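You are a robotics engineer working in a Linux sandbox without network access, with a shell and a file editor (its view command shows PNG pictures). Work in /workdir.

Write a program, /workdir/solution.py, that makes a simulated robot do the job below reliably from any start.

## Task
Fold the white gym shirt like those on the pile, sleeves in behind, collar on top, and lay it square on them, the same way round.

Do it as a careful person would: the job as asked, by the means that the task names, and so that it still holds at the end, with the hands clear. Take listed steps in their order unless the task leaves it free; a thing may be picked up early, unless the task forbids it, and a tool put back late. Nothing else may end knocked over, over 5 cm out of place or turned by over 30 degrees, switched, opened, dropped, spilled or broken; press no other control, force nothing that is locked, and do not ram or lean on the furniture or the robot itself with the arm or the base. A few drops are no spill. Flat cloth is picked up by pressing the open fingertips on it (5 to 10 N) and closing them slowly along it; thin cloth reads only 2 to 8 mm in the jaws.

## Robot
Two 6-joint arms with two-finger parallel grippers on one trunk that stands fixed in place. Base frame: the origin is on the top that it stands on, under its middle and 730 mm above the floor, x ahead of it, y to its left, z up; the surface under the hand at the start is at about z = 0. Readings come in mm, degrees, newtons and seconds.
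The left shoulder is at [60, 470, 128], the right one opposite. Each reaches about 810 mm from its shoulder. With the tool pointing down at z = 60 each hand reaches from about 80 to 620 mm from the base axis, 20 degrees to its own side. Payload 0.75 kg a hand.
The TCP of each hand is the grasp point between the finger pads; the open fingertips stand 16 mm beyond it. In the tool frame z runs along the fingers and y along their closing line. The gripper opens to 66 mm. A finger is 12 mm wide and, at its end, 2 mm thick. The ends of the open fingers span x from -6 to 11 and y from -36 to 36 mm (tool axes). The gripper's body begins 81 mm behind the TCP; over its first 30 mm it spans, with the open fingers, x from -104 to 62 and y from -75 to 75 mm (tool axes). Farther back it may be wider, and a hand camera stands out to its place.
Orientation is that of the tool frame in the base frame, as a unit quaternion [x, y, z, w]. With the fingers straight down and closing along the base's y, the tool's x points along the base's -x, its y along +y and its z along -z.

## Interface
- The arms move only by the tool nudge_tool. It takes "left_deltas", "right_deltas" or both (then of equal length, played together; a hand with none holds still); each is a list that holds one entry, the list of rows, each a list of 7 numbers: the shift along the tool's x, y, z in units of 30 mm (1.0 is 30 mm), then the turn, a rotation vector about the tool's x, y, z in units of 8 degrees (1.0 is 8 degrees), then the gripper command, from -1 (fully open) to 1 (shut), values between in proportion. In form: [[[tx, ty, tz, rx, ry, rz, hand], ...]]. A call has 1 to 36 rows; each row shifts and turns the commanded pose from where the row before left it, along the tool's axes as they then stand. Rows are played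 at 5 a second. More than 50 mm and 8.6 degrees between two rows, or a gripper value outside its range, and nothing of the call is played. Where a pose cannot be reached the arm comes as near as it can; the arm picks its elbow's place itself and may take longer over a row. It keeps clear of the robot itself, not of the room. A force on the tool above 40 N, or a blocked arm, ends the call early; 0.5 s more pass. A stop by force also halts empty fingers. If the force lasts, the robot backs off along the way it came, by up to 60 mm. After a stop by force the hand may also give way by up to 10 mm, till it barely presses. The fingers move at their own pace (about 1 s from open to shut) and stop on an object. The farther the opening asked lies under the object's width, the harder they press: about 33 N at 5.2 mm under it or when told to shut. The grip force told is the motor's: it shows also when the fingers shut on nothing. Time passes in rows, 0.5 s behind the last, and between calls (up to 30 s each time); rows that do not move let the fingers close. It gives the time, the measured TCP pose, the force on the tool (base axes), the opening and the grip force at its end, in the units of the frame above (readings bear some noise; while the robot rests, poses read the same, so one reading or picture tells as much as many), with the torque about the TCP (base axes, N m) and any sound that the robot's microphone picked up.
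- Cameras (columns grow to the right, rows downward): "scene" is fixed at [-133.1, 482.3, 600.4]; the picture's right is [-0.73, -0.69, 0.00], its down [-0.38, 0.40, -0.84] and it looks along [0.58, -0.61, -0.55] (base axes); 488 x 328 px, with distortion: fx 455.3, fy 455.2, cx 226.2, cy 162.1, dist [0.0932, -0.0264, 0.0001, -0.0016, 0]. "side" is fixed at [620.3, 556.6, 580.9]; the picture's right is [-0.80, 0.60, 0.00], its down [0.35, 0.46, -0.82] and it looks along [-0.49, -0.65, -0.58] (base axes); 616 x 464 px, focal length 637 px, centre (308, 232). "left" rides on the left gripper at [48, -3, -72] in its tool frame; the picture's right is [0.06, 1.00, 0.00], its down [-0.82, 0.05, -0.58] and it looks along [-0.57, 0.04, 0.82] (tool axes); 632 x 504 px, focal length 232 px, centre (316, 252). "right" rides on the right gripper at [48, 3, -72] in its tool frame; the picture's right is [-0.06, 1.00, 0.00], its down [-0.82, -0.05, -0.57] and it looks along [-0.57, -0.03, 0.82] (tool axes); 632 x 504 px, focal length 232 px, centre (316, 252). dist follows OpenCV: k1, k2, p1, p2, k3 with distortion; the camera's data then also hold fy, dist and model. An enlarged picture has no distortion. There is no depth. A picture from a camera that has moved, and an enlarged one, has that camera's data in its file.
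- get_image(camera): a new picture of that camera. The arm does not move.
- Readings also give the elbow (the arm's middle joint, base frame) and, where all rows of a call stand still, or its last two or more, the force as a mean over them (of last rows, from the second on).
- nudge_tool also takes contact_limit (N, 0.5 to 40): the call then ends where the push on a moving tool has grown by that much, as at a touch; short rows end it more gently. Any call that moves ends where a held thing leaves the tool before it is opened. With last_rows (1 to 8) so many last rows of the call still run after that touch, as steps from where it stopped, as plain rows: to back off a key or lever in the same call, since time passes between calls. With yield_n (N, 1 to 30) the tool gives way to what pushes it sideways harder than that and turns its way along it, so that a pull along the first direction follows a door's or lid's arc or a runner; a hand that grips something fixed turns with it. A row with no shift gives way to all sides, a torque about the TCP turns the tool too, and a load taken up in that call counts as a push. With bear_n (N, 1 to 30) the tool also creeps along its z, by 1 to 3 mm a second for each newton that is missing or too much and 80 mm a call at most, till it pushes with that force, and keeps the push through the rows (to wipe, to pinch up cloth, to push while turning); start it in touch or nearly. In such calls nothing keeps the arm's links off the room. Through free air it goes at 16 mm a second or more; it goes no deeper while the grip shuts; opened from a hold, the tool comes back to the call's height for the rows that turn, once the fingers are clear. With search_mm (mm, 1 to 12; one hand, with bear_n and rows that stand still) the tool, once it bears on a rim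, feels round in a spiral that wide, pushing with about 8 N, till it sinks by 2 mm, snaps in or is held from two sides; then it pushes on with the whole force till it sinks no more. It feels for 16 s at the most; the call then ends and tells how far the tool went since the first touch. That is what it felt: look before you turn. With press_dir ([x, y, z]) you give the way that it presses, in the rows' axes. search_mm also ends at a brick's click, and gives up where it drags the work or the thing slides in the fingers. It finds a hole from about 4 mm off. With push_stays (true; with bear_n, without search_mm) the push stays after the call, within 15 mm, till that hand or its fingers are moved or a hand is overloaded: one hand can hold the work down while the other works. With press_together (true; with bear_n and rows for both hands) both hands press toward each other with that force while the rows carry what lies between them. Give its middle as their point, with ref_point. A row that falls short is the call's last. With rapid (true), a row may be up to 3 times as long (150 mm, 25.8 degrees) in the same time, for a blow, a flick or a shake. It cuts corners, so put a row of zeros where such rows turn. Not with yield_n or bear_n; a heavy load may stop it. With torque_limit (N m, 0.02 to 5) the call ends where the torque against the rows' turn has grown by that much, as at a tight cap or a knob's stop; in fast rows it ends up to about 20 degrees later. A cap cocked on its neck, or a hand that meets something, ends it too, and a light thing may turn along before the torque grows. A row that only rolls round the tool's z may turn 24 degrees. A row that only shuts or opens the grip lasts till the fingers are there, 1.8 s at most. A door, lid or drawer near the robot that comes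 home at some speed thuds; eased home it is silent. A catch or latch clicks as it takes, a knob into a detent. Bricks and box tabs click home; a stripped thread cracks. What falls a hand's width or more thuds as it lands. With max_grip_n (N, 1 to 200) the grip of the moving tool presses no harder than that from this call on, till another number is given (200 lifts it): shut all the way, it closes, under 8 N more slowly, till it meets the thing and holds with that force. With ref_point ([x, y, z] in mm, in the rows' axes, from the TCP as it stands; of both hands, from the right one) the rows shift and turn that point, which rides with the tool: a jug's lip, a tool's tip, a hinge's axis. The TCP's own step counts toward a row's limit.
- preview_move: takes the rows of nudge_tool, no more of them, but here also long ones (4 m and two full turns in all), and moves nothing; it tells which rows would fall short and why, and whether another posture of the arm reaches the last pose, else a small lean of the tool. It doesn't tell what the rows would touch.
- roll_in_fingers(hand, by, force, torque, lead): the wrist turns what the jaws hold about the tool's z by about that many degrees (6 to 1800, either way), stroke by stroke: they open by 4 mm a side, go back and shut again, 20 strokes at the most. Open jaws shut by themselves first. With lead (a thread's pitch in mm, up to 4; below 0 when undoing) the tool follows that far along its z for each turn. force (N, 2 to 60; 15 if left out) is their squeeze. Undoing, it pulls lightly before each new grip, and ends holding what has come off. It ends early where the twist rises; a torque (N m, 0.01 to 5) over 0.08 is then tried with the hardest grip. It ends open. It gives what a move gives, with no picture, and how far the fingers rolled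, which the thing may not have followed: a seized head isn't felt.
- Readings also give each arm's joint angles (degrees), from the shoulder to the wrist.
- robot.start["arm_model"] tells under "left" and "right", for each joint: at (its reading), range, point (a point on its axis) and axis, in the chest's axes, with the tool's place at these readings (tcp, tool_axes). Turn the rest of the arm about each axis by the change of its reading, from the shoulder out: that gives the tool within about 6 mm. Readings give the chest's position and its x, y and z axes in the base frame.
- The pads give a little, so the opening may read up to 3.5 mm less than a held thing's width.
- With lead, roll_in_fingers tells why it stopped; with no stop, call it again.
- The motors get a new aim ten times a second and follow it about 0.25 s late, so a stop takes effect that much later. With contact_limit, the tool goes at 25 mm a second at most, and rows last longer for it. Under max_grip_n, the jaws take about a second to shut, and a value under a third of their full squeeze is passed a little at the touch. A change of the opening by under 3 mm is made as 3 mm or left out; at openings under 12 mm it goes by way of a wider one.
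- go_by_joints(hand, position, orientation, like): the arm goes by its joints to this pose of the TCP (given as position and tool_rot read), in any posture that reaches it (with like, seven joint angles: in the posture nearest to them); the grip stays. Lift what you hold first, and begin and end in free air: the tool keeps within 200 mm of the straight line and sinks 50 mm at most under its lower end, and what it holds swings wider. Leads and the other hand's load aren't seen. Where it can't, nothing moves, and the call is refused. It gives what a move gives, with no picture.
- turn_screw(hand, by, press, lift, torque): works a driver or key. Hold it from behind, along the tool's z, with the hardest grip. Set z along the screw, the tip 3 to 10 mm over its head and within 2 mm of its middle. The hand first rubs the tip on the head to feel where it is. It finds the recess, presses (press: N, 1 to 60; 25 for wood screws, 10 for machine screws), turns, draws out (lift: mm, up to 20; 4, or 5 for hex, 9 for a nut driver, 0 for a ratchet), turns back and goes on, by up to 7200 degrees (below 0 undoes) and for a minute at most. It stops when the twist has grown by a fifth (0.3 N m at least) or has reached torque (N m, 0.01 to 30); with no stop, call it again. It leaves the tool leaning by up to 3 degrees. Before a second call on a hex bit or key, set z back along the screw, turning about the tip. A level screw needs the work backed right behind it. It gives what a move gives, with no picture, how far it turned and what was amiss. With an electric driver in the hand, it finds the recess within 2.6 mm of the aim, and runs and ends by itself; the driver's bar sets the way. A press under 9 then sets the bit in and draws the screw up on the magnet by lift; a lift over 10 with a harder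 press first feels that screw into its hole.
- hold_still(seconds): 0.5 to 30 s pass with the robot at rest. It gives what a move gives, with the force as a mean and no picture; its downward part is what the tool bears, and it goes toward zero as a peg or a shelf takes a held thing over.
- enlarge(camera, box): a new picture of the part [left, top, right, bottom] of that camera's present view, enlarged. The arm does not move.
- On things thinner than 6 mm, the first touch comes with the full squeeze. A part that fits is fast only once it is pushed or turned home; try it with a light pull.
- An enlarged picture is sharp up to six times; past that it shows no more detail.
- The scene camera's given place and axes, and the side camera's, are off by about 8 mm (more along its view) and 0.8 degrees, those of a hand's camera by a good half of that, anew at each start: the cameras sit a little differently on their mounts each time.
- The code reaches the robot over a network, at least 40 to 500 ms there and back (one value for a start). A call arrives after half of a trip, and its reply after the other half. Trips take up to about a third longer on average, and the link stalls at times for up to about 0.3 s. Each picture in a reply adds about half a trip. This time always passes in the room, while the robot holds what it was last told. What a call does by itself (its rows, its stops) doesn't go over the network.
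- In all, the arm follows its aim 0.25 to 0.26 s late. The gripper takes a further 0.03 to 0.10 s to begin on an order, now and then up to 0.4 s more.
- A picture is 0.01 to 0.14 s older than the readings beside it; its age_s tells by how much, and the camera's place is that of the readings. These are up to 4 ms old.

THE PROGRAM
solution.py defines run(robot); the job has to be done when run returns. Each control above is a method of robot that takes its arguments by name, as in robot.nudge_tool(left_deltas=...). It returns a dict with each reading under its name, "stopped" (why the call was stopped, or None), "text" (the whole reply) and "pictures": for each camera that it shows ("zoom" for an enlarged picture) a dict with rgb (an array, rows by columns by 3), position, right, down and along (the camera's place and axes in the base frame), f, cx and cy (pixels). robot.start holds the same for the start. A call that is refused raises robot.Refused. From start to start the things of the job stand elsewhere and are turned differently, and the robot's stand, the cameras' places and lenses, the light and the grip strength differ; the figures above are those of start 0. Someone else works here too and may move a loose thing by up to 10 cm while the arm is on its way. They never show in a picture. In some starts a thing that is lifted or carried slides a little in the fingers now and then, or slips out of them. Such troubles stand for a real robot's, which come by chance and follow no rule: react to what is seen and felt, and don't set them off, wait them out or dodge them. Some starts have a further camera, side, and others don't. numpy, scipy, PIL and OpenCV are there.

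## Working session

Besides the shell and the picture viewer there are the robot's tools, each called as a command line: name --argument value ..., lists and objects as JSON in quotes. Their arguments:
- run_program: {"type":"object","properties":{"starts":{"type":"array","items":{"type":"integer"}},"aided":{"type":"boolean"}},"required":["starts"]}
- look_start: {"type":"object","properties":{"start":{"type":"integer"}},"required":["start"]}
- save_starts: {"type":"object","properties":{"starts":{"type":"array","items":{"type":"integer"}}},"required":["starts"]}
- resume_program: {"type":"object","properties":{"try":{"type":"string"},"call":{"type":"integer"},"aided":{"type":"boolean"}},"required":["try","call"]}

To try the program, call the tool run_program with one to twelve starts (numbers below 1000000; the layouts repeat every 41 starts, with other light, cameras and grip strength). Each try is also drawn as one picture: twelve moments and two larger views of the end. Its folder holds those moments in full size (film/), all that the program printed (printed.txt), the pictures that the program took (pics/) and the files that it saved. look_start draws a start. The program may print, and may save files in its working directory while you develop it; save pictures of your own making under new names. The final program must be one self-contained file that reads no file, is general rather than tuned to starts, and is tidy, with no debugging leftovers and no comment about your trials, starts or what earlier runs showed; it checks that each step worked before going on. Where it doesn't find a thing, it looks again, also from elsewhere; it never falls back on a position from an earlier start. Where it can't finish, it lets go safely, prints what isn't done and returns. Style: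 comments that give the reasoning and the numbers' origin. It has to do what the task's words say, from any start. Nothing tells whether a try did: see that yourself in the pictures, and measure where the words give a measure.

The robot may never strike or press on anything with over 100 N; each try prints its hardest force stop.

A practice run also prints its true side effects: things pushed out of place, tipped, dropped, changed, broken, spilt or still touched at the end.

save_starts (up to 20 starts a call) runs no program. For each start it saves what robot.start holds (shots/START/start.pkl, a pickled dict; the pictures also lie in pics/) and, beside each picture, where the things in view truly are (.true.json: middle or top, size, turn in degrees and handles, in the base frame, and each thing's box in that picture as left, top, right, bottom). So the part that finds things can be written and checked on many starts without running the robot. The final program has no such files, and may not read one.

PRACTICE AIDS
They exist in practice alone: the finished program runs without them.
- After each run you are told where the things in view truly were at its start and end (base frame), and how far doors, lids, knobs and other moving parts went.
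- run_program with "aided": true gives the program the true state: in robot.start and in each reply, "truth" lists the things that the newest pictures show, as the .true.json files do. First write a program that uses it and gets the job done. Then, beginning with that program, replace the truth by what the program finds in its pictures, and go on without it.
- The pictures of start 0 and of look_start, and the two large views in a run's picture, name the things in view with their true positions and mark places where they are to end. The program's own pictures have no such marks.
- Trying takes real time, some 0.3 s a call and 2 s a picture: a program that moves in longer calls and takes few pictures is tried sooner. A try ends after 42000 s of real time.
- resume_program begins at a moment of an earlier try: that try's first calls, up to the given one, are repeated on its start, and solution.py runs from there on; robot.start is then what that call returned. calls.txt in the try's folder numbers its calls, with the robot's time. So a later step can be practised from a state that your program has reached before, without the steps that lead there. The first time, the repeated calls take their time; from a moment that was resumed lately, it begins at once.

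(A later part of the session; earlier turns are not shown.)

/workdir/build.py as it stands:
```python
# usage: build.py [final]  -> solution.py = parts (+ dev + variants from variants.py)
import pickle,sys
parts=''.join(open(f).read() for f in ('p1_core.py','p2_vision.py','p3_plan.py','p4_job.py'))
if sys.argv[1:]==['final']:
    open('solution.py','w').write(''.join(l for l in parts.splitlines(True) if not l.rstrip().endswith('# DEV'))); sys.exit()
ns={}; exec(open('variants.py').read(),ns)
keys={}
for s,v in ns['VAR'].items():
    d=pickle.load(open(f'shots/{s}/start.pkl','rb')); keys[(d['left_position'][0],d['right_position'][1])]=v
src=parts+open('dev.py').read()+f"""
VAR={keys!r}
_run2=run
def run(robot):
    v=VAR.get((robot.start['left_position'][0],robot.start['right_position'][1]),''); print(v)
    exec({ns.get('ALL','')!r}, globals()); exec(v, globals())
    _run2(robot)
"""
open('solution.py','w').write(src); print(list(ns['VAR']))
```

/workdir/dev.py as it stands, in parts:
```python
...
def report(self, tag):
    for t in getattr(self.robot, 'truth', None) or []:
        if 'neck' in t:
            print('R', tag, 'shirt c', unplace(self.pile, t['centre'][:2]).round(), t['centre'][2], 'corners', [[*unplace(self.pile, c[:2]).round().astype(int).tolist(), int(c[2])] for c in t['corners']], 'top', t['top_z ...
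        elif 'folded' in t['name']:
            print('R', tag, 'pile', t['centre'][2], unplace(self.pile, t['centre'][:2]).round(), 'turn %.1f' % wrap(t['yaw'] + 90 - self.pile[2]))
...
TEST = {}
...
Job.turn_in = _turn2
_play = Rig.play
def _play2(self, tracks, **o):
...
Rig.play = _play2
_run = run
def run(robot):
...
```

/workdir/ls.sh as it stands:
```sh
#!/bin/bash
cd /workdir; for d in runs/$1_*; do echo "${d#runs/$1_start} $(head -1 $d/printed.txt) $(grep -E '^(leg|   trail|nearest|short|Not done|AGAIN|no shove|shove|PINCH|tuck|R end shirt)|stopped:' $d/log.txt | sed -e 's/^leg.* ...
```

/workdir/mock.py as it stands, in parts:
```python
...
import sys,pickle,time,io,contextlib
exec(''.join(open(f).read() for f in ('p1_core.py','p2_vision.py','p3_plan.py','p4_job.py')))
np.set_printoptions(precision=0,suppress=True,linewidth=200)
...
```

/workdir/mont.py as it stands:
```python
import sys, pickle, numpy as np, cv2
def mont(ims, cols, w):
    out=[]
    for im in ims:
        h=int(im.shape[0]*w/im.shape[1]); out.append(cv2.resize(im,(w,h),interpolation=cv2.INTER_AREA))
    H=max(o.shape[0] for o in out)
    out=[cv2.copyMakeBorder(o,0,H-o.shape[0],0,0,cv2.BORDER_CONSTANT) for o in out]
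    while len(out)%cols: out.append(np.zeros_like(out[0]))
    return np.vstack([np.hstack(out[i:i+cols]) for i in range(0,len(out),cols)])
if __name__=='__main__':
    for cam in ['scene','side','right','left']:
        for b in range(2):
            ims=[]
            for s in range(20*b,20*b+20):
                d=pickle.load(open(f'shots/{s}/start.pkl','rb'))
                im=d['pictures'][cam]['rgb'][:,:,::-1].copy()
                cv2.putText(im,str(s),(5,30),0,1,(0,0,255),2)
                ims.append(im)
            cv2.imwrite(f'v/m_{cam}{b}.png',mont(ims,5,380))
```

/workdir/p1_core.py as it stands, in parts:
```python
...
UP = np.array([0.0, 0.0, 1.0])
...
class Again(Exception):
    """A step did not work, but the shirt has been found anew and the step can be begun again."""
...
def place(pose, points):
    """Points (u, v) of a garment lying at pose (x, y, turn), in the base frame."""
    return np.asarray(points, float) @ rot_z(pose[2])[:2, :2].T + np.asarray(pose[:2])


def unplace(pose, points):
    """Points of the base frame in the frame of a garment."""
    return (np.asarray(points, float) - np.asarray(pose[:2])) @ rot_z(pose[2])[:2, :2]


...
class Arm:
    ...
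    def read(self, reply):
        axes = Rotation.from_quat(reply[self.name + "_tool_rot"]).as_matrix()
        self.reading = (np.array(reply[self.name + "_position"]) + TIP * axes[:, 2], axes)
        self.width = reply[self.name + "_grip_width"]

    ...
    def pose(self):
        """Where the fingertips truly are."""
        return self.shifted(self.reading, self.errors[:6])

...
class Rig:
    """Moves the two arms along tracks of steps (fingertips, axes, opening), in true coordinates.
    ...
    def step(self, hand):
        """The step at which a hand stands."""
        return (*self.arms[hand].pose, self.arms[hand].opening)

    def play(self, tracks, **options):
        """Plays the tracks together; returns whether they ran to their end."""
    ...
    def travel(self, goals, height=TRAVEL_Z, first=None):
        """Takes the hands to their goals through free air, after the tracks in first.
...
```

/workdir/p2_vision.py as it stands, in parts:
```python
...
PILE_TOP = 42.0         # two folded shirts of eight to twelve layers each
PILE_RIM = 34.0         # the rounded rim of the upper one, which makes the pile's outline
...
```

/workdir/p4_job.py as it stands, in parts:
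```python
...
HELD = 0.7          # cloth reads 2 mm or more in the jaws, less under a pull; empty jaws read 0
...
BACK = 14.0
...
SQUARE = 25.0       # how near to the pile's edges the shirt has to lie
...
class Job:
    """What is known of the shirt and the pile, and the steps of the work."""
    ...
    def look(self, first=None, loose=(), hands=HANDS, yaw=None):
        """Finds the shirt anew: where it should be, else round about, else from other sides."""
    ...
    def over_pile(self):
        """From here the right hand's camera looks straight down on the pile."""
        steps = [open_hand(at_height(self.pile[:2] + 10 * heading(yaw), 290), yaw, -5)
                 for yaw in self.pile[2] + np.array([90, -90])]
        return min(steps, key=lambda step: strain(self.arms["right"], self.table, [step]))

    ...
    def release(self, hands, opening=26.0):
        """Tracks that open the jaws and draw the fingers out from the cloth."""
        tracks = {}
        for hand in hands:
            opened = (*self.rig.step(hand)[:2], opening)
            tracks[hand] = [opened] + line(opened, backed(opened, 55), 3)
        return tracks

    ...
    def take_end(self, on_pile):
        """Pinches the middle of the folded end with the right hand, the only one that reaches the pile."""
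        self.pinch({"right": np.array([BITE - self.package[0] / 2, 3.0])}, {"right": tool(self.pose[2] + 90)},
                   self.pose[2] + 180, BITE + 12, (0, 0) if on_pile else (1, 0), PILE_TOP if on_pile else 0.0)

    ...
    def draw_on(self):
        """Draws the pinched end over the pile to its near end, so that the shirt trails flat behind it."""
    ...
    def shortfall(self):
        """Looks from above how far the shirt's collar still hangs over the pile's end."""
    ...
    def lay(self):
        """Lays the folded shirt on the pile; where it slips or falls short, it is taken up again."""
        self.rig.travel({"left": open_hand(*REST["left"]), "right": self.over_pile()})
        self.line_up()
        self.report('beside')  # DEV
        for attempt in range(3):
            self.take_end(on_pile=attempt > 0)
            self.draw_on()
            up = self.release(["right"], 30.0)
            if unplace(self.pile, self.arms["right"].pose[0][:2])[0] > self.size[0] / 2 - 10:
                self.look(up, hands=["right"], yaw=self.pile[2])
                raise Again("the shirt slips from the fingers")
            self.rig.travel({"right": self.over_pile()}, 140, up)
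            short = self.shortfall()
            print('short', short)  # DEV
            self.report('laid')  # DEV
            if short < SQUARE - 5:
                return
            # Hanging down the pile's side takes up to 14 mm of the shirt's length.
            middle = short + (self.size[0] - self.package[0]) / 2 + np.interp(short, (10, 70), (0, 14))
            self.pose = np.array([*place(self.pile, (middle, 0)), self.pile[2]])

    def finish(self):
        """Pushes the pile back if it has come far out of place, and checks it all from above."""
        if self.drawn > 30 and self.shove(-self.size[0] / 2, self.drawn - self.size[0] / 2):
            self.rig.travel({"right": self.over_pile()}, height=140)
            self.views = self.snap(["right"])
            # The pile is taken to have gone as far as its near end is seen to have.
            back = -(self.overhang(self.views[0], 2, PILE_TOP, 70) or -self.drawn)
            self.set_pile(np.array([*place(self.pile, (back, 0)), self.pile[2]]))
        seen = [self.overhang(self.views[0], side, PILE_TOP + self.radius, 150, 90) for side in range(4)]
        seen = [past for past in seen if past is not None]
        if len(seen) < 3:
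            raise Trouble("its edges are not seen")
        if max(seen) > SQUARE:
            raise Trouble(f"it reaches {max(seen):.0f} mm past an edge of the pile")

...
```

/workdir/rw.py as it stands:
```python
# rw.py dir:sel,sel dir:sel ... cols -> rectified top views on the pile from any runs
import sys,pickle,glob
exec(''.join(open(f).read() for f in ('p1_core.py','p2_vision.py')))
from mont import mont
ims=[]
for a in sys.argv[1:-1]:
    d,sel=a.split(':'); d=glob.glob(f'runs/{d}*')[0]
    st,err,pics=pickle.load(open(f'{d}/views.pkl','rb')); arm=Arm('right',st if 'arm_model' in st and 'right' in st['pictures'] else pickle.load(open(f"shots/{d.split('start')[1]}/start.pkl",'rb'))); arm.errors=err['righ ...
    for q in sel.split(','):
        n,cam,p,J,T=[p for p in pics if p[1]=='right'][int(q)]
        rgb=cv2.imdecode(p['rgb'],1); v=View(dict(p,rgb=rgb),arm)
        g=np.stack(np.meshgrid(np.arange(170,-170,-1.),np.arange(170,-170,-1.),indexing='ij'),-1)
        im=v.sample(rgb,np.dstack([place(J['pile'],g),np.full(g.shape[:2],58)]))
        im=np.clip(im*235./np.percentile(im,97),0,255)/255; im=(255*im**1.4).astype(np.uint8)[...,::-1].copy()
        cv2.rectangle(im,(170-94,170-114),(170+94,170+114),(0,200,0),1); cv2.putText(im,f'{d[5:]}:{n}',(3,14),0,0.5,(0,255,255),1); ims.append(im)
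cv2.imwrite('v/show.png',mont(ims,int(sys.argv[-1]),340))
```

```bash
cd /workdir; grep -E "^(leg|   trail|nearest|short|R |PINCH|END|Trace|AGAIN|Not)" runs/045_start53579/log.txt | cut -c1-200; python3 rw.py 045:-1 044_start53579:-1 2
```

```text
R beside shirt c [246.   6.] 11.0 corners [[347, 106, 1], [142, 89, 25], [152, -84, 20], [364, -75, 1]] top 37.0 neck [361.  15.] 2.0
R beside pile 31.0 [-0.  2.] turn 0.6
R beside pile 10.0 [13. -0.] turn -1.4
PINCH {'right': 3.6}
nearest -101.12385336934113 0 0
leg 124 z 109 tw 0 given -3.0
   trail -6 -2 0.8
leg 94 z 110 tw 1 given -1.0
   trail -4 -0 0.6
leg 64 z 109 tw 1 given -2.0
leg 34 z 110 tw 1 given 0.0
leg 4 z 109 tw 1 given -2.0
leg -26 z 108 tw 1 given 0.0
leg -56 z 104 tw 1 given 1.0
leg -86 z 112 tw 1 given 1.0
R pull shirt c [3. 1.] 65.0 corners [[104, 89, 66], [-87, 88, 91], [-87, -78, 90], [106, -92, 64]] top 121.0 neck [113.  -1.] 42.0
R pull pile 31.0 [-1.  2.] turn 0.6
R pull pile 10.0 [13. -0.] turn -1.4
short 5.592279506511536
R laid shirt c [-0.  2.] 55.0 corners [[105, 89, 66], [-99, 86, 62], [-97, -77, 56], [105, -92, 65]] top 83.0 neck [113.  -1.] 42.0
R laid pile 31.0 [-1.  2.] turn 0.6
R laid pile 10.0 [13. -0.] turn -1.4
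R end shirt c [-0.  2.] 55.0 corners [[105, 89, 66], [-99, 86, 62], [-97, -77, 56], [105, -92, 65]] top 83.0 neck [113.  -1.] 42.0
R end pile 31.0 [-1.  2.] turn 0.6
R end pile 10.0 [13. -0.] turn -1.4
END t=165 wall=352
```

View /workdir/v/show.png

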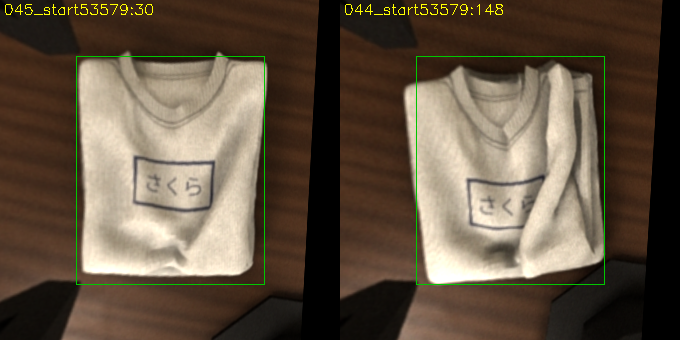

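```bash
cd /workdir && grep -n -A75 "^overhang 0 38" runs/044_start53579/log.txt | cut -c1-200 | head -90; python3 rw.py 044_start53579:-4,-3,-2,-1 4
```

```text
299:overhang 0 38 [20.5 31.5 50.1]
300-short 50.14898127304983
301-R laid shirt c [35.  9.] 53.0 corners [[136, 99, 52], [-71, 84, 60], [-55, -81, 57], [148, -67, 67]] top 82.0 neck [132.  11.] 24.0
302-R laid pile 31.0 [-2. -1.] turn 7.6
303-R laid pile 10.0 [19. -1.] turn 5.6
304-  #122 nudge_tool rows=6 {} t=163.7 (+2.0) wall=3278
305-      r tip [ 210.2 -306.2  118.7] err [ 4.8  1.5 -0.4] rot [-1.3  0.4  0.3] F [4.7 3.5 0.9] w 36.0
306-  #123 nudge_tool rows=3 {} t=164.8 (+1.1) wall=3284
307-      r tip [ 205.8 -306.7   69.8] err [0.4 0.9 5.9] rot [ 1.2 -1.  -0. ] F [-0.6  0.8  2.3] w 36.0
308-  #124 nudge_tool rows=5 {'bear_n': 7.0} t=166.4 (+1.6) wall=3319
309-      r tip [ 206.1 -306.4   58.3] err [  0.3   0.4 -11.5] rot [ 0.   0.  -0.1] F [-1.3  0.7  2.6] w 36.0
310-  #125 nudge_tool rows=6 {'bear_n': 7.0} t=168.2 (+1.8) wall=3368
311-      r tip [ 221.7 -304.9   44.5] err [ -2.1  -1.  -13.5] rot [-0.2  0.1 -0.2] F [-3.6 -2.2  5.1] w 0.0
312-PINCH {'right': 0.0}
313-  #126 nudge_tool rows=4 {} t=170.0 (+1.8) wall=3417
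314-      r tip [ 219.4 -307.5   91.2] err [-1.3 -1.6 -8.3] rot [-0.7  1.1 -0.2] F [-0.8 -0.6 -3.6] w 25.9
315-  #127 nudge_tool rows=2 {} t=171.2 (+1.2) wall=3421
316-      r tip [ 206.2 -308.5  118.5] err [ 0.8 -0.9 -0.5] rot [-0.1  0.3  0.1] F [ 0.2 -0.2 -3.5] w 42.0
317-  #128 nudge_tool rows=3 {} t=172.3 (+1.1) wall=3425
318-      r tip [ 209.1 -305.    74.4] err [ 3.6  2.6 10.5] rot [ 1.3 -1.2  0.1] F [-0.3  1.3  3.2] w 42.0
319-  #129 nudge_tool rows=5 {'bear_n': 7.0} t=173.9 (+1.6) wall=3433
320-      r tip [ 209.4 -304.8   62.3] err [  0.3   0.3 -12.1] rot [ 0. -0. -0.] F [-0.8 -0.5  2.9] w 42.0
321-  #130 nudge_tool rows=5 {'bear_n': 7.0} t=175.5 (+1.6) wall=3458
322-      r tip [ 209.7 -304.2   51.2] err [  0.4   0.6 -11.1] rot [-0.  0. -0.] F [0.2 0.7 3. ] w 42.0
323-  #131 nudge_tool rows=6 {'bear_n': 7.0} t=177.3 (+1.8) wall=3510
324-      r tip [ 226.1 -302.3   43.5] err [-4.4 -1.1 -7.2] rot [-0.1  0.4  0.2] F [-8.  -3.1 12.6] w 0.0
325-PINCH {'right': 0.0}
326-  #132 nudge_tool rows=4 {} t=179.1 (+1.8) wall=3558
327-      r tip [ 225.3 -304.6   88.5] err [  0.2  -1.2 -10. ] rot [-1.   0.9  0. ] F [ 0.3  1.2 -3.1] w 25.9
328-  #133 nudge_tool rows=2 {} t=180.1 (+1.0) wall=3560
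329-      r tip [ 208.3 -308.5  118.9] err [ 2.9 -0.9 -0.1] rot [-0.2 -0.1  0.2] F [ 0.9 -0.2 -3.7] w 48.0
330-  #134 nudge_tool rows=3 {} t=181.3 (+1.2) wall=3563
331-      r tip [ 206.6 -303.9   74.5] err [ 1.   3.7 10.6] rot [ 1.2 -1.2 -0.4] F [ 0.6 -0.9  2.5] w 48.0
332-  #135 nudge_tool rows=5 {'bear_n': 7.0} t=182.9 (+1.6) wall=3569
333-      r tip [ 206.5 -303.9   63.1] err [ -0.   -0.  -11.4] rot [-0.   0.2  0.2] F [-0.3 -0.4  2.7] w 48.0
334-  #136 nudge_tool rows=5 {'bear_n': 7.0} t=184.4 (+1.5) wall=3595
335-      r tip [ 207.1 -303.    52.1] err [  0.6   1.  -11. ] rot [ 0.  -0.2 -0. ] F [ 1.  -0.7  2.7] w 48.0
336-  #137 nudge_tool rows=6 {'bear_n': 7.0} t=186.2 (+1.8) wall=3659
337-      r tip [ 226.9 -301.9   44. ] err [-3.9 -2.3 -7.5] rot [-0.1  0.3  0.4] F [-8.1 -5.9 12.9] w 4.3
338-PINCH {'right': 4.3}
339-  #138 nudge_tool rows=2 {} t=187.2 (+1.0) wall=3687
340-      r tip [ 218.2 -302.2   76.5] err [ 3.3  1.5 -8.5] rot [-0.5  0.9 -0.6] F [ 1.7  1.8 -1.5] w 4.1
341-  #139 nudge_tool rows=2 {} t=188.3 (+1.1) wall=3713
342-      r tip [ 189.7 -306.1  110.4] err [0.3 1.3 2.4] rot [-0.1 -0.4 -0. ] F [3.1 3.3 0.6] w 4.1
343-  #140 pic right [[351, -236, 46], [360, -306, 49], [310, -228, 52], [302, -329, 56]] [365.0, -280.0, 44.0] 128.0
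344-leg -56 z 110 given 3.0
345-R pull shirt c [24.  8.] 65.0 corners [[106, 105, 38], [-83, 73, 83], [-63, -76, 69], [115, -74, 43]] top 128.0 neck [122.   7.] 44.0
346-R pull pile 31.0 [-2. -1.] turn 7.6
347-R pull pile 10.0 [19. -1.] turn 5.6
348-  #141 preview_move rows=2 {} t=0.0 (+-188.3) wall=3721
349-nearest -101.12385336934113 0 0
350-  #142 nudge_tool rows=3 {} t=190.0 (+1.7) wall=3752
351-      r tip [ 146.9 -312.8   67.8] err [2.1 0.9 5.9] rot [ 1.1 -1.2  0.3] F [-1.  -0.7  1.6] w 4.1
352-  #143 nudge_tool rows=1 {} t=190.7 (+0.7) wall=3769
353-      r tip [ 156.1 -313.4   53.3] err [-2.5 -1.7 -0.7] rot [-0.3  0.4  0.1] F [-1.9 -0.6  3.3] w 4.1
354-  #144 nudge_tool rows=10 {} t=193.7 (+3.0) wall=3811
355-      r tip [ 244.  -294.3  282.2] err [-0.2  0.6 -7.8] rot [ 0.   0.5 -0.1] F [-2.8 -2.8 -3.5] w 66.0
356-  #145 pic right [[326, -237, 51], [338, -302, 52], [285, -230, 52], [280, -332, 55]] [332.0, -284.0, 48.0] 89.0
357-overhang 0 28 [-15.7  -9.1  -3.9]
358-overhang 0 28 [-15.7  -9.1  -3.9]
359-short -3.8792280039298035
360-R laid shirt c [-4.  9.] 55.0 corners [[83, 109, 50], [-114, 79, 48], [-85, -85, 54], [96, -72, 52]] top 89.0 neck [88.  8.] 48.0
361-R laid pile 31.0 [-2. -1.] turn 7.6
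362-R laid pile 10.0 [19. -1.] turn 5.6
363-no shove
364-overhang 0 28 [-15.7  -9.1  -3.9]
365-overhang 1 37 [ 1.2 10.9 17.8]
366-overhang 2 43 [-11.8  -2.    3. ]
367-overhang 3 56 [-6.5 -0.4  5.2]
368-  #146 nudge_tool rows=12 {} t=196.9 (+3.2) wall=3819
369-      l tip [307.6 138.6 174.4] err [2.1 3.4 4.4] rot [ 0.4 -0.6  0.1] F [0.7 0.  3.1] w 66.0
370-      r tip [ 244.3 -295.9  292.4] err [ 0.1 -1.   2.4] rot [-0.4  0.4 -0.3] F [-2.7 -2.6 -4. ] w 66.0
371-  #147 pic left
372-  #148 pic right [[326, -237, 51], [338, -302, 52], [285, -230, 52], [280, -332, 55]] [332.0, -284.0, 48.0] 89.0
373-R end shirt c [-4.  9.] 55.0 corners [[83, 109, 50], [-114, 79, 48], [-85, -85, 54], [96, -72, 52]] top 89.0 neck [88.  8.] 48.0
374-R end pile 31.0 [-2. -1.] turn 7.6
```

View /workdir/v/show.png

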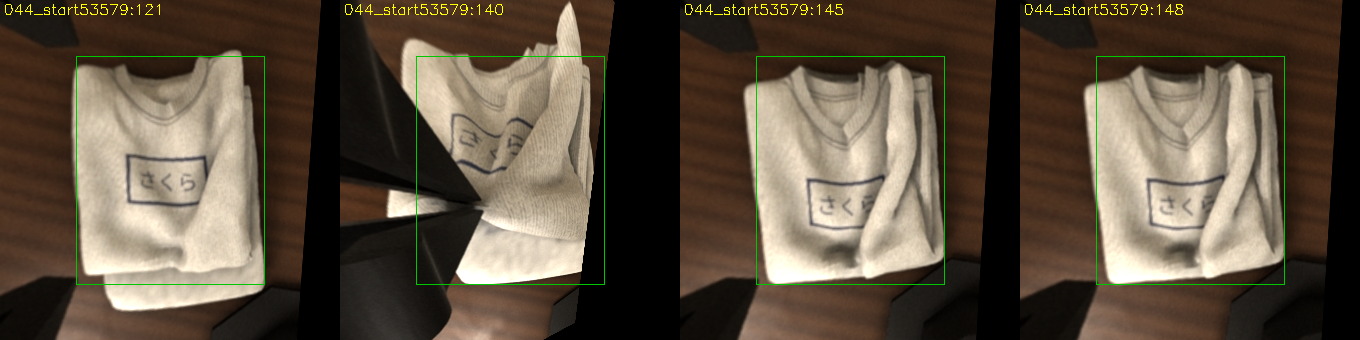

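```bash
cd /workdir && python3 - <<'EOF'
s=open('p4_job.py').read()
old=s[s.index("            self.draw_on()\n            up = self.release"):s.index("    def finish(self):")]
new='''            self.draw_on()
            let_go, held = self.arms["right"].pose[0][:2], self.arms["right"].width >= HELD
            up = self.release(["right"], 30.0)
            if unplace(self.pile, let_go)[0] > self.size[0] / 2 - 10:
                self.look(up, hands=["right"], yaw=self.pile[2])
                raise Again("the shirt slips from the fingers")
            self.rig.travel({"right": self.over_pile()}, 140, up)
            short = self.shortfall()
            print('short', short)  # DEV
            self.report('laid')  # DEV
            if short < SQUARE - 5:
                return
            # White does not show on white, so the folded end is taken to lie where the hand left it.
            # If it slipped, the collar tells; hanging down the pile's side takes up to 14 mm of the length.
            near_end = (unplace(self.pile, let_go)[0] - BACK if held else
                        self.size[0] / 2 + short - self.package[0] + np.interp(short, (10, 70), (0, 14)))
            self.pose = np.array([*place(self.pile, (near_end + self.package[0] / 2, 0)), self.pile[2]])

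'''
s=s.replace(old,new)
s=s.replace("(0, 0) if on_pile else (1, 0), PILE_TOP if on_pile else 0.0)","(0, 0) if on_pile else (1, 0), PILE_RIM if on_pile else 0.0)")
open('p4_job.py','w').write(s)
d=open('dev.py').read()
a=d.index("_play = Rig.play"); b=d.index("_run = run")
d=d[:a]+'''_snap = Job.snap
def _snap2(self, hands):
    v = _snap(self, hands); a = self.arms['right']
    if TEST.get('drop') is not None and self.package is not None and a.opening == 0 and unplace(self.pile, a.pose[0][:2])[0] < TEST['drop']:
        TEST.pop('drop'); print('TEST drop'); s = self.rig.step('right')
        self.rig.play({'right': [(*s[:2], 20.0)] * 2 + [(s[0] + 15 * UP, s[1], 20.0)]}); self.rig.play({'right': [(s[0] + 15 * UP, s[1], 0.0)]})
    return v
Job.snap = _snap2
'''+d[b:]
open('dev.py','w').write(d)
EOF
ls shots | sort -n | tr '\n' ' '; sed -n 50,100p mock.py
```

```text
0 1 2 3 4 5 6 7 8 9 10 11 12 13 14 15 16 17 18 19 20 21 22 23 24 25 26 27 28 29 30 31 32 33 34 35 36 37 38 39 41 82 123 164 205 246 411 457 516 553 608 618 686 709 759 788 837 888 4709 40007 43057 53579 70708 73774 112366 153130 156187 199707 211732 214815 332269 335362 335595 338673 344196 347270 355583 482713 485770 500501 503581 505439 626596 629648 631224 634292 635908 655741 713140 716192 775007 792035         o={'stopped':None,'text':''}
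        for h in HANDS: o.update({h+'_position':s.p[h][0],h+'_tool_rot':Rotation.from_matrix(s.p[h][1]).as_quat(),h+'_grip_width':3.})
        return o
def survey(self):
    for stop in SURVEY: self.rig.travel({h: (np.array(tip, float), tool(yaw, lean), OPEN) for h, (tip, yaw, lean) in stop.items()})
    self.pose,self.half,self.pile,self.size,fixed,top,_=SV[s]
    fixed=np.where(~top&(PLAN_POINTS[...,0]<680),1.,fixed)
    fixed=fixed.copy()
    bk=[t for f in glob.glob(f'shots/{s}/pics/*.true.json') for t in json.load(open(f))['things'] if 'basket' in t['name']][0]['centre']; far=bk[0]+438
    if top[:,100].sum()==SVT: top=plan_mask(np.array([(-60,-620),(far,-620),(far,660),(-60,660.)])); fixed=np.where((fixed==80)|(PLAN_POINTS[...,0]<200)&(fixed==600),fixed,np.where(top,0,np.where(PLAN_POINTS[...,0]>far-60,600.,1.)))
    self.table=Table.__new__(Table); self.table.far=far; self.table.fixed=fixed; self.table.top=top; self.table.set_pile(place(self.pile, pile_outline(self.half, *self.size)))
class FV:
    cloth=table=None
    def sample(s,a,b): return np.zeros(1)
def lap(self):
    self.pile_seen=(0,0)
    self.rig.travel({'right':self.over_pile()})
    if hasattr(self,'sh'): self.set_pile(np.r_[place(self.pile,(self.sh,0)),self.pile[2]]); del self.sh
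_sh=Job.shove
def shove(self,a,b): r=_sh(self,a,b); self.sh=b-self.size[0]/2-11; return r
Job.shove=shove
Job.look_at_pile=lap; Job.overhang=lambda s,v,side,*a:2. if side else -10.; Job.strays=lambda s,k:{}; Job.report=lambda *a:None
top_shift=lambda *a:0.; Job.trail=lambda *a:0.; Job.survey=survey; Job.snap=lambda self,h:[FV()]; Job.measure=lambda *a:True; Job.dev=lambda *a:None; Job.offsets=lambda s,p,r:{h:np.zeros(2) for h in p}
_pp=plan_path
def plan_path(table,polygon,a,b):
    p=_pp(table,polygon,a,b); print('   room',np.array([table.room(place(q,along_outline(polygon,10))).min() for q in p])[::2]); return p
V=len(sys.argv)>2 and sys.argv[2]=='v'
for s in (map(int,sys.argv[1].split(',')) if len(sys.argv)>1 else range(40)):
    print('==',s); b=Bot(pickle.load(open(f'shots/{s}/start.pkl','rb'))); t=time.process_time(); run(b); print('cpu %.1f sim %.0f'%(time.process_time()-t,b.t))
```

```bash
cd /workdir && python3 mock.py 0,14,32,1 2>&1 | grep -vE "^(fold|slide|   room|measure|lack|beside|PINCH)" | cut -c1-160 | head -80
cat > variants.py <<'EOF'
VAR={43057:'pass',629648:'END_Z=128.',505439:'pass',347270:'END_Z=128.',
 485770:"TEST['lose']=(1,'left')",40007:"END_Z=128.;TEST['lose']=(1,'right')",211732:"TEST['only']=(0,'left')",153130:"END_Z=128.;TEST['only']=(1,'right')",
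 482713:"TEST['lose']=(3,'right')",626596:"END_Z=128.;TEST['lose']=(2,'left')",713140:"TEST['drop']=20",335595:"END_Z=128.;TEST['drop']=130"}
EOF
python3 build.py
```

```text
== 0
nearest -106.0 0 0
leg 126 z 108 tw 0 given 0.0
leg 95 z 108 tw -0 given 0.0
leg 64 z 108 tw -0 given 0.0
leg 33 z 108 tw -0 given 0.0
leg 2 z 108 tw -0 given 0.0
leg -29 z 108 tw -0 given 0.0
leg -60 z 108 tw -0 given 0.0
leg -91 z 108 tw -0 given 0.0
short -10.0
The shirt lies folded on the pile.
cpu 2.4 sim 153
== 14
nearest -105.57798973594893 0 0
leg 119 z 108 tw 0 given 0.0
leg 89 z 108 tw -0 given 0.0
leg 59 z 108 tw -0 given 0.0
leg 29 z 108 tw -0 given 0.0
leg -1 z 108 tw -0 given 0.0
leg -31 z 108 tw -0 given 0.0
leg -61 z 108 tw -0 given 0.0
leg -91 z 108 tw -0 given 0.0
short -10.0
The shirt lies folded on the pile.
cpu 2.4 sim 152
== 32
nearest -106.42591684541766 0 0
leg 122 z 108 tw 0 given 0.0
leg 92 z 108 tw -0 given 0.0
leg 61 z 108 tw -0 given 0.0
leg 31 z 108 tw -0 given 0.0
leg 0 z 108 tw -0 given 0.0
leg -30 z 108 tw -0 given 0.0
leg -61 z 108 tw -0 given 0.0
leg -91 z 108 tw -0 given 0.0
short -10.0
The shirt lies folded on the pile.
cpu 2.6 sim 164
== 1
   !! call rows 2 slack -0 16 gap 370 handgap 166 head 23 post 298 t=45
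shove 120.23771693287527 91.26697663927357 20 -1
nearest -105.73771693287527 0 0
leg 122 z 108 tw 0 given 0.0
leg 92 z 108 tw -0 given 0.0
leg 61 z 108 tw -0 given 0.0
leg 31 z 108 tw -0 given 0.0
leg 0 z 108 tw -0 given 0.0
leg -30 z 108 tw -0 given 0.0
leg -60 z 108 tw -0 given 0.0
leg -91 z 108 tw -0 given 0.0
short -10.0
The shirt lies folded on the pile.
cpu 2.7 sim 183
[43057, 629648, 505439, 347270, 485770, 40007, 211732, 153130, 482713, 626596, 713140, 335595]
```

run_program --starts '[43057,629648,505439,347270,485770,40007,211732,153130,482713,626596,713140,335595]' --aided true

```text
start 43057: the program ran to its end; ended at 196 s after 120 calls; force stops 0; side effects: none; picture: runs/046_start43057/film.png
truly, at the start (base frame, mm): white gym shirt middle [379.0, 98.0, 2.0], its own corners (two of the hem, then the upper outer ends) [[151.0, -72.0, 2.0], [145.0, 260.0, 2.0], [490.0, 352.0, 3.0], [498.0, -152.0, 3.0]], the middle of its top edge [582.0, 102.0, 2.0], 100% lying open; folded gym shirt middle [291.0, -322.0, 31.0], turned -115.0 degrees; folded gym shirt middle [295.0, -328.0, 10.0], turned -118.0 degrees; peg basket middle [362.0, 520.0, 35.0], turned -90.0 degrees
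truly, at the end (base frame, mm): white gym shirt middle [293.0, -319.0, 54.0], its own corners (two of the hem, then the upper outer ends) [[391.0, -321.0, 56.0], [358.0, -393.0, 51.0], [339.0, -291.0, 49.0], [306.0, -375.0, 56.0]], the middle of its top edge [388.0, -375.0, 43.0], 27% lying open; folded gym shirt middle [291.0, -322.0, 31.0], turned -115.0 degrees; folded gym shirt middle [295.0, -328.0, 10.0], turned -118.0 degrees; peg basket middle [362.0, 520.0, 35.0], turned -90.0 degrees
pass

start 629648: the program ran to its end; ended at 163 s after 120 calls; force stops 0; side effects: none; picture: runs/046_start629648/film.png
truly, at the start (base frame, mm): white gym shirt middle [416.0, 111.0, 2.0], its own corners (two of the hem, then the upper outer ends) [[136.0, 55.0, 2.0], [273.0, 359.0, 2.0], [624.0, 294.0, 3.0], [416.0, -166.0, 3.0]], the middle of its top edge [600.0, 28.0, 2.0], 100% lying open; folded gym shirt middle [178.0, -245.0, 31.0], turned -94.0 degrees; folded gym shirt middle [188.0, -257.0, 10.0], turned -97.0 degrees; peg basket middle [362.0, 520.0, 35.0], turned -90.0 degrees
truly, at the end (base frame, mm): white gym shirt middle [174.0, -238.0, 55.0], its own corners (two of the hem, then the upper outer ends) [[270.0, -202.0, 50.0], [255.0, -291.0, 52.0], [188.0, -194.0, 51.0], [192.0, -256.0, 53.0]], the middle of its top edge [287.0, -251.0, 43.0], 26% lying open; folded gym shirt middle [176.0, -245.0, 31.0], turned -94.0 degrees; folded gym shirt middle [188.0, -257.0, 10.0], turned -97.0 degrees; peg basket middle [362.0, 520.0, 35.0], turned -90.0 degrees
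END_Z=128.

start 505439: the program ran to its end; ended at 186 s after 124 calls; force stops 0; side effects: none; picture: runs/046_start505439/film.png
truly, at the start (base frame, mm): white gym shirt middle [380.0, 185.0, 2.0], its own corners (two of the hem, then the upper outer ends) [[195.0, -33.0, 2.0], [115.0, 290.0, 2.0], [431.0, 457.0, 3.0], [552.0, -33.0, 3.0]], the middle of its top edge [577.0, 233.0, 2.0], 100% lying open; folded gym shirt middle [168.0, -194.0, 31.0], turned -120.0 degrees; folded gym shirt middle [171.0, -202.0, 10.0], turned -122.0 degrees; peg basket middle [312.0, 570.0, 35.0], turned -90.0 degrees
truly, at the end (base frame, mm): white gym shirt middle [153.0, -184.0, 54.0], its own corners (two of the hem, then the upper outer ends) [[262.0, -185.0, 53.0], [194.0, -268.0, 51.0], [217.0, -170.0, 47.0], [162.0, -237.0, 54.0]], the middle of its top edge [243.0, -245.0, 43.0], 29% lying open; folded gym shirt middle [168.0, -194.0, 31.0], turned -120.0 degrees; folded gym shirt middle [171.0, -202.0, 10.0], turned -122.0 degrees; peg basket middle [312.0, 570.0, 35.0], turned -90.0 degrees
pass

start 347270: the program ran to its end; ended at 154 s after 120 calls; force stops 0; side effects: none; picture: runs/046_start347270/film.png
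truly, at the start (base frame, mm): white gym shirt middle [366.0, 122.0, 2.0], its own corners (two of the hem, then the upper outer ends) [[137.0, -47.0, 2.0], [133.0, 286.0, 2.0], [478.0, 376.0, 3.0], [484.0, -129.0, 3.0]], the middle of its top edge [569.0, 125.0, 2.0], 100% lying open; folded gym shirt middle [324.0, -340.0, 31.0], turned -93.0 degrees; folded gym shirt middle [334.0, -351.0, 10.0], turned -95.0 degrees; peg basket middle [362.0, 520.0, 35.0], turned -90.0 degrees
truly, at the end (base frame, mm): white gym shirt middle [316.0, -335.0, 53.0], its own corners (two of the hem, then the upper outer ends) [[409.0, -284.0, 51.0], [386.0, -393.0, 53.0], [368.0, -289.0, 50.0], [343.0, -383.0, 55.0]], the middle of its top edge [431.0, -342.0, 43.0], 29% lying open; folded gym shirt middle [324.0, -340.0, 31.0], turned -93.0 degrees; folded gym shirt middle [334.0, -351.0, 10.0], turned -95.0 degrees; peg basket middle [362.0, 520.0, 35.0], turned -90.0 degrees
END_Z=128.

start 485770: the program ran to its end; ended at 160 s after 103 calls; force stops 0; side effects: none; picture: runs/046_start485770/film.png
truly, at the start (base frame, mm): white gym shirt middle [376.0, 120.0, 2.0], its own corners (two of the hem, then the upper outer ends) [[152.0, -56.0, 2.0], [138.0, 277.0, 2.0], [480.0, 377.0, 3.0], [501.0, -127.0, 3.0]], the middle of its top edge [579.0, 129.0, 2.0], 100% lying open; folded gym shirt middle [218.0, -269.0, 31.0], turned -92.0 degrees; folded gym shirt middle [228.0, -280.0, 10.0], turned -95.0 degrees; peg basket middle [312.0, 570.0, 35.0], turned -90.0 degrees
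truly, at the end (base frame, mm): white gym shirt middle [477.0, 6.0, 11.0], its own corners (two of the hem, then the upper outer ends) [[570.0, 126.0, 2.0], [553.0, -37.0, 9.0], [471.0, -31.0, 5.0], [478.0, 3.0, 16.0]], the middle of its top edge [591.0, 4.0, 2.0], 35% lying open; folded gym shirt middle [218.0, -269.0, 31.0], turned -92.0 degrees; folded gym shirt middle [228.0, -280.0, 10.0], turned -95.0 degrees; peg basket middle [312.0, 570.0, 35.0], turned -90.0 degrees
TEST['lose']=(1,'left')

start 40007: the program ran to its end; ended at 206 s after 133 calls; force stops 0; side effects: none; picture: runs/046_start40007/film.png
truly, at the start (base frame, mm): white gym shirt middle [380.0, 185.0, 2.0], its own corners (two of the hem, then the upper outer ends) [[195.0, -33.0, 2.0], [115.0, 290.0, 2.0], [431.0, 457.0, 3.0], [552.0, -33.0, 3.0]], the middle of its top edge [577.0, 233.0, 2.0], 100% lying open; folded gym shirt middle [168.0, -194.0, 31.0], turned -120.0 degrees; folded gym shirt middle [171.0, -202.0, 10.0], turned -122.0 degrees; peg basket middle [312.0, 570.0, 35.0], turned -90.0 degrees
truly, at the end (base frame, mm): white gym shirt middle [161.0, -184.0, 53.0], its own corners (two of the hem, then the upper outer ends) [[295.0, -142.0, 29.0], [220.0, -269.0, 51.0], [201.0, -169.0, 46.0], [167.0, -226.0, 54.0]], the middle of its top edge [260.0, -241.0, 43.0], 29% lying open; folded gym shirt middle [168.0, -194.0, 31.0], turned -120.0 degrees; folded gym shirt middle [171.0, -202.0, 10.0], turned -122.0 degrees; peg basket middle [312.0, 570.0, 35.0], turned -90.0 degrees
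END_Z=128.;TEST['lose']=(1,'right')

start 211732: the program ran to its end; ended at 183 s after 130 calls; force stops 0; side effects: none; picture: runs/046_start211732/film.png
truly, at the start (base frame, mm): white gym shirt middle [376.0, 100.0, 2.0], its own corners (two of the hem, then the upper outer ends) [[171.0, -99.0, 2.0], [123.0, 231.0, 2.0], [453.0, 366.0, 3.0], [527.0, -133.0, 3.0]], the middle of its top edge [577.0, 130.0, 2.0], 100% lying open; peg basket middle [362.0, 520.0, 35.0], turned -90.0 degrees; folded gym shirt middle [275.0, -315.0, 31.0], turned -73.0 degrees; folded gym shirt middle [288.0, -315.0, 10.0], turned -76.0 degrees
truly, at the end (base frame, mm): white gym shirt middle [266.0, -318.0, 53.0], its own corners (two of the hem, then the upper outer ends) [[341.0, -248.0, 50.0], [322.0, -344.0, 51.0], [286.0, -257.0, 51.0], [308.0, -356.0, 63.0]], the middle of its top edge [378.0, -286.0, 43.0], 28% lying open; folded gym shirt middle [275.0, -315.0, 31.0], turned -73.0 degrees; folded gym shirt middle [288.0, -315.0, 10.0], turned -76.0 degrees; peg basket middle [362.0, 520.0, 35.0], turned -90.0 degrees
TEST['only']=(0,'left')

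start 153130: the program ran to its end; ended at 155 s after 89 calls; force stops 0; side effects: none; picture: runs/046_start153130/film.png
truly, at the start (base frame, mm): white gym shirt middle [342.0, 80.0, 2.0], its own corners (two of the hem, then the upper outer ends) [[121.0, -101.0, 2.0], [101.0, 231.0, 2.0], [441.0, 338.0, 3.0], [470.0, -165.0, 2.0]], the middle of its top edge [545.0, 92.0, 2.0], 100% lying open; folded gym shirt middle [210.0, -239.0, 31.0], turned -62.0 degrees; folded gym shirt middle [222.0, -244.0, 10.0], turned -64.0 degrees; peg basket middle [362.0, 520.0, 35.0], turned -90.0 degrees
truly, at the end (base frame, mm): white gym shirt middle [475.0, -2.0, 10.0], its own corners (two of the hem, then the upper outer ends) [[555.0, 110.0, 2.0], [546.0, -56.0, 9.0], [477.0, -27.0, 5.0], [477.0, -19.0, 17.0]], the middle of its top edge [594.0, -3.0, 2.0], 36% lying open; folded gym shirt middle [210.0, -239.0, 31.0], turned -62.0 degrees; folded gym shirt middle [222.0, -244.0, 10.0], turned -64.0 degrees; peg basket middle [362.0, 520.0, 35.0], turned -90.0 degrees
END_Z=128.;TEST['only']=(1,'right')

start 482713: the program ran to its end; ended at 197 s after 128 calls; force stops 0; side effects: none; picture: runs/046_start482713/film.png
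truly, at the start (base frame, mm): white gym shirt middle [344.0, 62.0, 2.0], its own corners (two of the hem, then the upper outer ends) [[106.0, -95.0, 2.0], [120.0, 238.0, 2.0], [470.0, 309.0, 3.0], [448.0, -195.0, 3.0]], the middle of its top edge [547.0, 53.0, 2.0], 100% lying open; folded gym shirt middle [274.0, -377.0, 31.0], turned -79.0 degrees; folded gym shirt middle [288.0, -376.0, 10.0], turned -82.0 degrees; peg basket middle [362.0, 520.0, 35.0], turned -90.0 degrees
truly, at the end (base frame, mm): white gym shirt middle [357.0, 23.0, 13.0], its own corners (two of the hem, then the upper outer ends) [[564.0, 36.0, 16.0], [549.0, -40.0, 13.0], [245.0, 73.0, 19.0], [274.0, -13.0, 10.0]], the middle of its top edge [226.0, 77.0, 2.0], 43% lying open; folded gym shirt middle [274.0, -377.0, 31.0], turned -79.0 degrees; folded gym shirt middle [288.0, -376.0, 10.0], turned -82.0 degrees; peg basket middle [362.0, 520.0, 35.0], turned -90.0 degrees
TEST['lose']=(3,'right')

start 626596: the program ran to its end; ended at 201 s after 133 calls; force stops 0; side effects: none; picture: runs/046_start626596/film.png
truly, at the start (base frame, mm): white gym shirt middle [378.0, 128.0, 2.0], its own corners (two of the hem, then the upper outer ends) [[140.0, -30.0, 2.0], [153.0, 303.0, 2.0], [503.0, 376.0, 3.0], [483.0, -129.0, 3.0]], the middle of its top edge [581.0, 120.0, 2.0], 100% lying open; folded gym shirt middle [211.0, -167.0, 31.0], turned -68.0 degrees; folded gym shirt middle [224.0, -169.0, 10.0], turned -71.0 degrees; peg basket middle [362.0, 570.0, 35.0], turned -90.0 degrees
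truly, at the end (base frame, mm): white gym shirt middle [204.0, -179.0, 56.0], its own corners (two of the hem, then the upper outer ends) [[301.0, -121.0, 57.0], [295.0, -197.0, 50.0], [228.0, -149.0, 50.0], [245.0, -208.0, 58.0]], the middle of its top edge [301.0, -138.0, 47.0], 26% lying open; folded gym shirt middle [211.0, -167.0, 31.0], turned -68.0 degrees; folded gym shirt middle [224.0, -169.0, 10.0], turned -71.0 degrees; peg basket middle [362.0, 570.0, 35.0], turned -90.0 degrees
END_Z=128.;TEST['lose']=(2,'left')

start 713140: the program ran to its end; ended at 210 s after 132 calls; force stops 0; side effects: none; picture: runs/046_start713140/film.png
truly, at the start (base frame, mm): white gym shirt middle [311.0, 72.0, 2.0], its own corners (two of the hem, then the upper outer ends) [[72.0, -83.0, 2.0], [88.0, 249.0, 2.0], [438.0, 318.0, 3.0], [413.0, -186.0, 3.0]], the middle of its top edge [514.0, 62.0, 2.0], 100% lying open; folded gym shirt middle [315.0, -386.0, 31.0], turned -80.0 degrees; folded gym shirt middle [328.0, -385.0, 10.0], turned -83.0 degrees; peg basket middle [312.0, 470.0, 35.0], turned -90.0 degrees
truly, at the end (base frame, mm): white gym shirt middle [297.0, -385.0, 53.0], its own corners (two of the hem, then the upper outer ends) [[376.0, -335.0, 50.0], [376.0, -423.0, 50.0], [328.0, -337.0, 51.0], [349.0, -424.0, 57.0]], the middle of its top edge [418.0, -367.0, 43.0], 29% lying open; folded gym shirt middle [315.0, -386.0, 31.0], turned -80.0 degrees; folded gym shirt middle [328.0, -385.0, 10.0], turned -83.0 degrees; peg basket middle [312.0, 470.0, 35.0], turned -90.0 degrees
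TEST['drop']=20

start 335595: the program ran to its end; ended at 247 s after 151 calls; force stops 0; side effects: none; picture: runs/046_start335595/film.png
truly, at the start (base frame, mm): white gym shirt middle [414.0, 177.0, 2.0], its own corners (two of the hem, then the upper outer ends) [[208.0, -20.0, 2.0], [162.0, 309.0, 2.0], [493.0, 443.0, 3.0], [563.0, -57.0, 3.0]], the middle of its top edge [615.0, 205.0, 2.0], 100% lying open; folded gym shirt middle [238.0, -241.0, 31.0], turned -109.0 degrees; folded gym shirt middle [244.0, -250.0, 10.0], turned -112.0 degrees; peg basket middle [362.0, 570.0, 35.0], turned -90.0 degrees
truly, at the end (base frame, mm): white gym shirt middle [210.0, -229.0, 55.0], its own corners (two of the hem, then the upper outer ends) [[318.0, -229.0, 50.0], [282.0, -300.0, 53.0], [250.0, -203.0, 46.0], [219.0, -284.0, 55.0]], the middle of its top edge [297.0, -280.0, 49.0], 25% lying open; folded gym shirt middle [237.0, -239.0, 31.0], turned -108.0 degrees; folded gym shirt middle [235.0, -246.0, 10.0], turned -112.0 degrees; peg basket middle [362.0, 570.0, 35.0], turned -90.0 degrees
END_Z=128.;TEST['drop']=130
```

```bash
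cd /workdir; ./ls.sh 046 | cut -c1-700; python3 fv.py 046 4
```

```text
153130 END_Z=128.;TEST['only']=(1,'right') 3.2|tuck array([302. 243.7])|3|AGAIN a part of the side stays outside its crease|3.5 3.8|4.3 3.5|Not done: smoothing the shirt and what follows it: it has come out at 221 x 243 mm|
211732 TEST['only']=(0,'left') 3 4.6|3.2|tuck array([ 46.6 156.9])|2.9|AGAIN a part of the side stays outside its crease|4.4 4|3.6|0 0|-1|t0 -0 0.9|0|t0 -0 0.9|0|1|0|2|3|2|short 2.9|c [-11. 1.] 53 [[101 85 63] [-106 90 46] [-115 -76 49] [89 -95 54]] top 84 neck [105. -0.] 43|
335595 END_Z=128.;TEST['drop']=130 3 3.2|3 3.5|4.6 3.2|3.5|0 0|-2|short 173.5|3.5|0 0|17|0 0|t-28 -8 0.9|0|2|3|4|5|short 25.2|3.5|0 0|short 19|shove -110.8 -63.1 20 1|c [-13. -1.] 55 [[-98 95 64] [-112 -80 49] [79 -98 74] [92 70 71]] top 83 neck [ 86. -21.] 49|
347270 END_Z=128. 2.5 3.4|4 3.4|3.4 3.3|4|0 0|-2|t-14 -3 0.9|0|t-10 -1 0.8|1|1|1|1|1|3|short 4.1|c [-11. 3.] 53 [[-110 90 56] [-115 -70 54] [89 -93 57] [96 93 63]] top 85 neck [105. 2.] 43|
40007 END_Z=128.;TEST['lose']=(1,'right') 2.9 3.1|tuck array([338.7 247.4]) array([ 16.9 162. ])|2.6 2.6|AGAIN a part of the side stays outside its crease|2.9 3.9|2.1 3.1|3.4|-12 0|-2|t-4 4 0.8|0|t1 6 0.8|0|0|1|0|1|1|short -0.4|c [-15. 3.] 53 [[-110 84 56] [-113 -84 52] [92 -94 62] [75 115 8]] top 78 neck [100. 4.] 43|
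43057 pass 2.9 3.6|2.9 3.8|4.8 4.5|3.3|0 0|-4|t-15 -2 0.6|-3|t-3 -6 0.7|-2|-2|0|-1|1|2|short 6.4|c [-7. -2.] 54 [[-108 75 57] [-109 -85 53] [98 -100 58] [93 84 67]] top 82 neck [103. -12.] 43|
482713 TEST['lose']=(3,'right') 2.5 3.1|2.7 3.8|2.9 4.2|AGAIN the cloth slips from the fingers|AGAIN the shirt does not stay where it is seen|0 3.4|0|0|AGAIN the cloth cannot be pinched|AGAIN the shirt does not stay where it is seen|0 1.9|0 3.6|0|AGAIN the cloth cannot be pinched|Not done: folding the shirt in half and what follows it: the cloth cannot be pinched|
485770 TEST['lose']=(1,'left') 3 3.6|tuck array([307.3 229.9]) array([ 13.8 155.6])|3 2.4|AGAIN a part of the side stays outside its crease|tuck array([ 61.2 123. ])|3.3|AGAIN a part of the side stays outside its crease|3 3|4.2 2.4|Not done: smoothing the shirt and what follows it: it has come out at 215 x 248 mm|
505439 pass 2.9 4.7|2.9 4.3|3.2 3.2|4|-12 0|-2|t-12 -2 0.8|0|t-11 -7 0.8|0|0|0|0|1|9|-12 0|short -2.3|c [-13. -1.] 54 [[-108 94 47] [-120 -85 48] [89 -100 68] [93 83 61]] top 78 neck [95. -8.] 43|
626596 END_Z=128.;TEST['lose']=(2,'left') 2.3 3.9|3.5 4.7|tuck array([332.5 243.5]) array([ 27.2 171.1])|2.7 4.7|AGAIN a part of the side stays outside its crease|2.7 3.5|3.9|0 0|-3|t-2 -3 0.9|-1|t-4 -3 0.8|-1|0|1|0|1|2|short -0.2|c [-11. -7.] 56 [[98 83 51] [-86 88 61] [-122 -56 65] [80 -106 62]] top 81 neck [94. -3.] 47|
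629648 END_Z=128. 2.7 2.9|2.7 3.4|4.4 3.4|3.6|0 0|-5|t6 1 0.8|-3|t3 1 0.9|-3|-2|-2|1|3|4|short 3|c [-9. 6.] 55 [[-111 82 57] [-106 -75 56] [75 -92 48] [103 87 64]] top 79 neck [104. 2.] 43|
713140 TEST['drop']=20 2.5 4.5|2.9 4.7|3.5 2.7|3.8|0 0|-4|t2 1 1|-2|t-1 0 0.9|-2|-1|-1|short 88.3|4.2|0 0|0|1|7|0 0|short 7.6|c [-10. 4.] 53 [[104 100 56] [-110 87 47] [-120 -68 55] [96 -89 47]] top 76 neck [112. 4.] 43|
```

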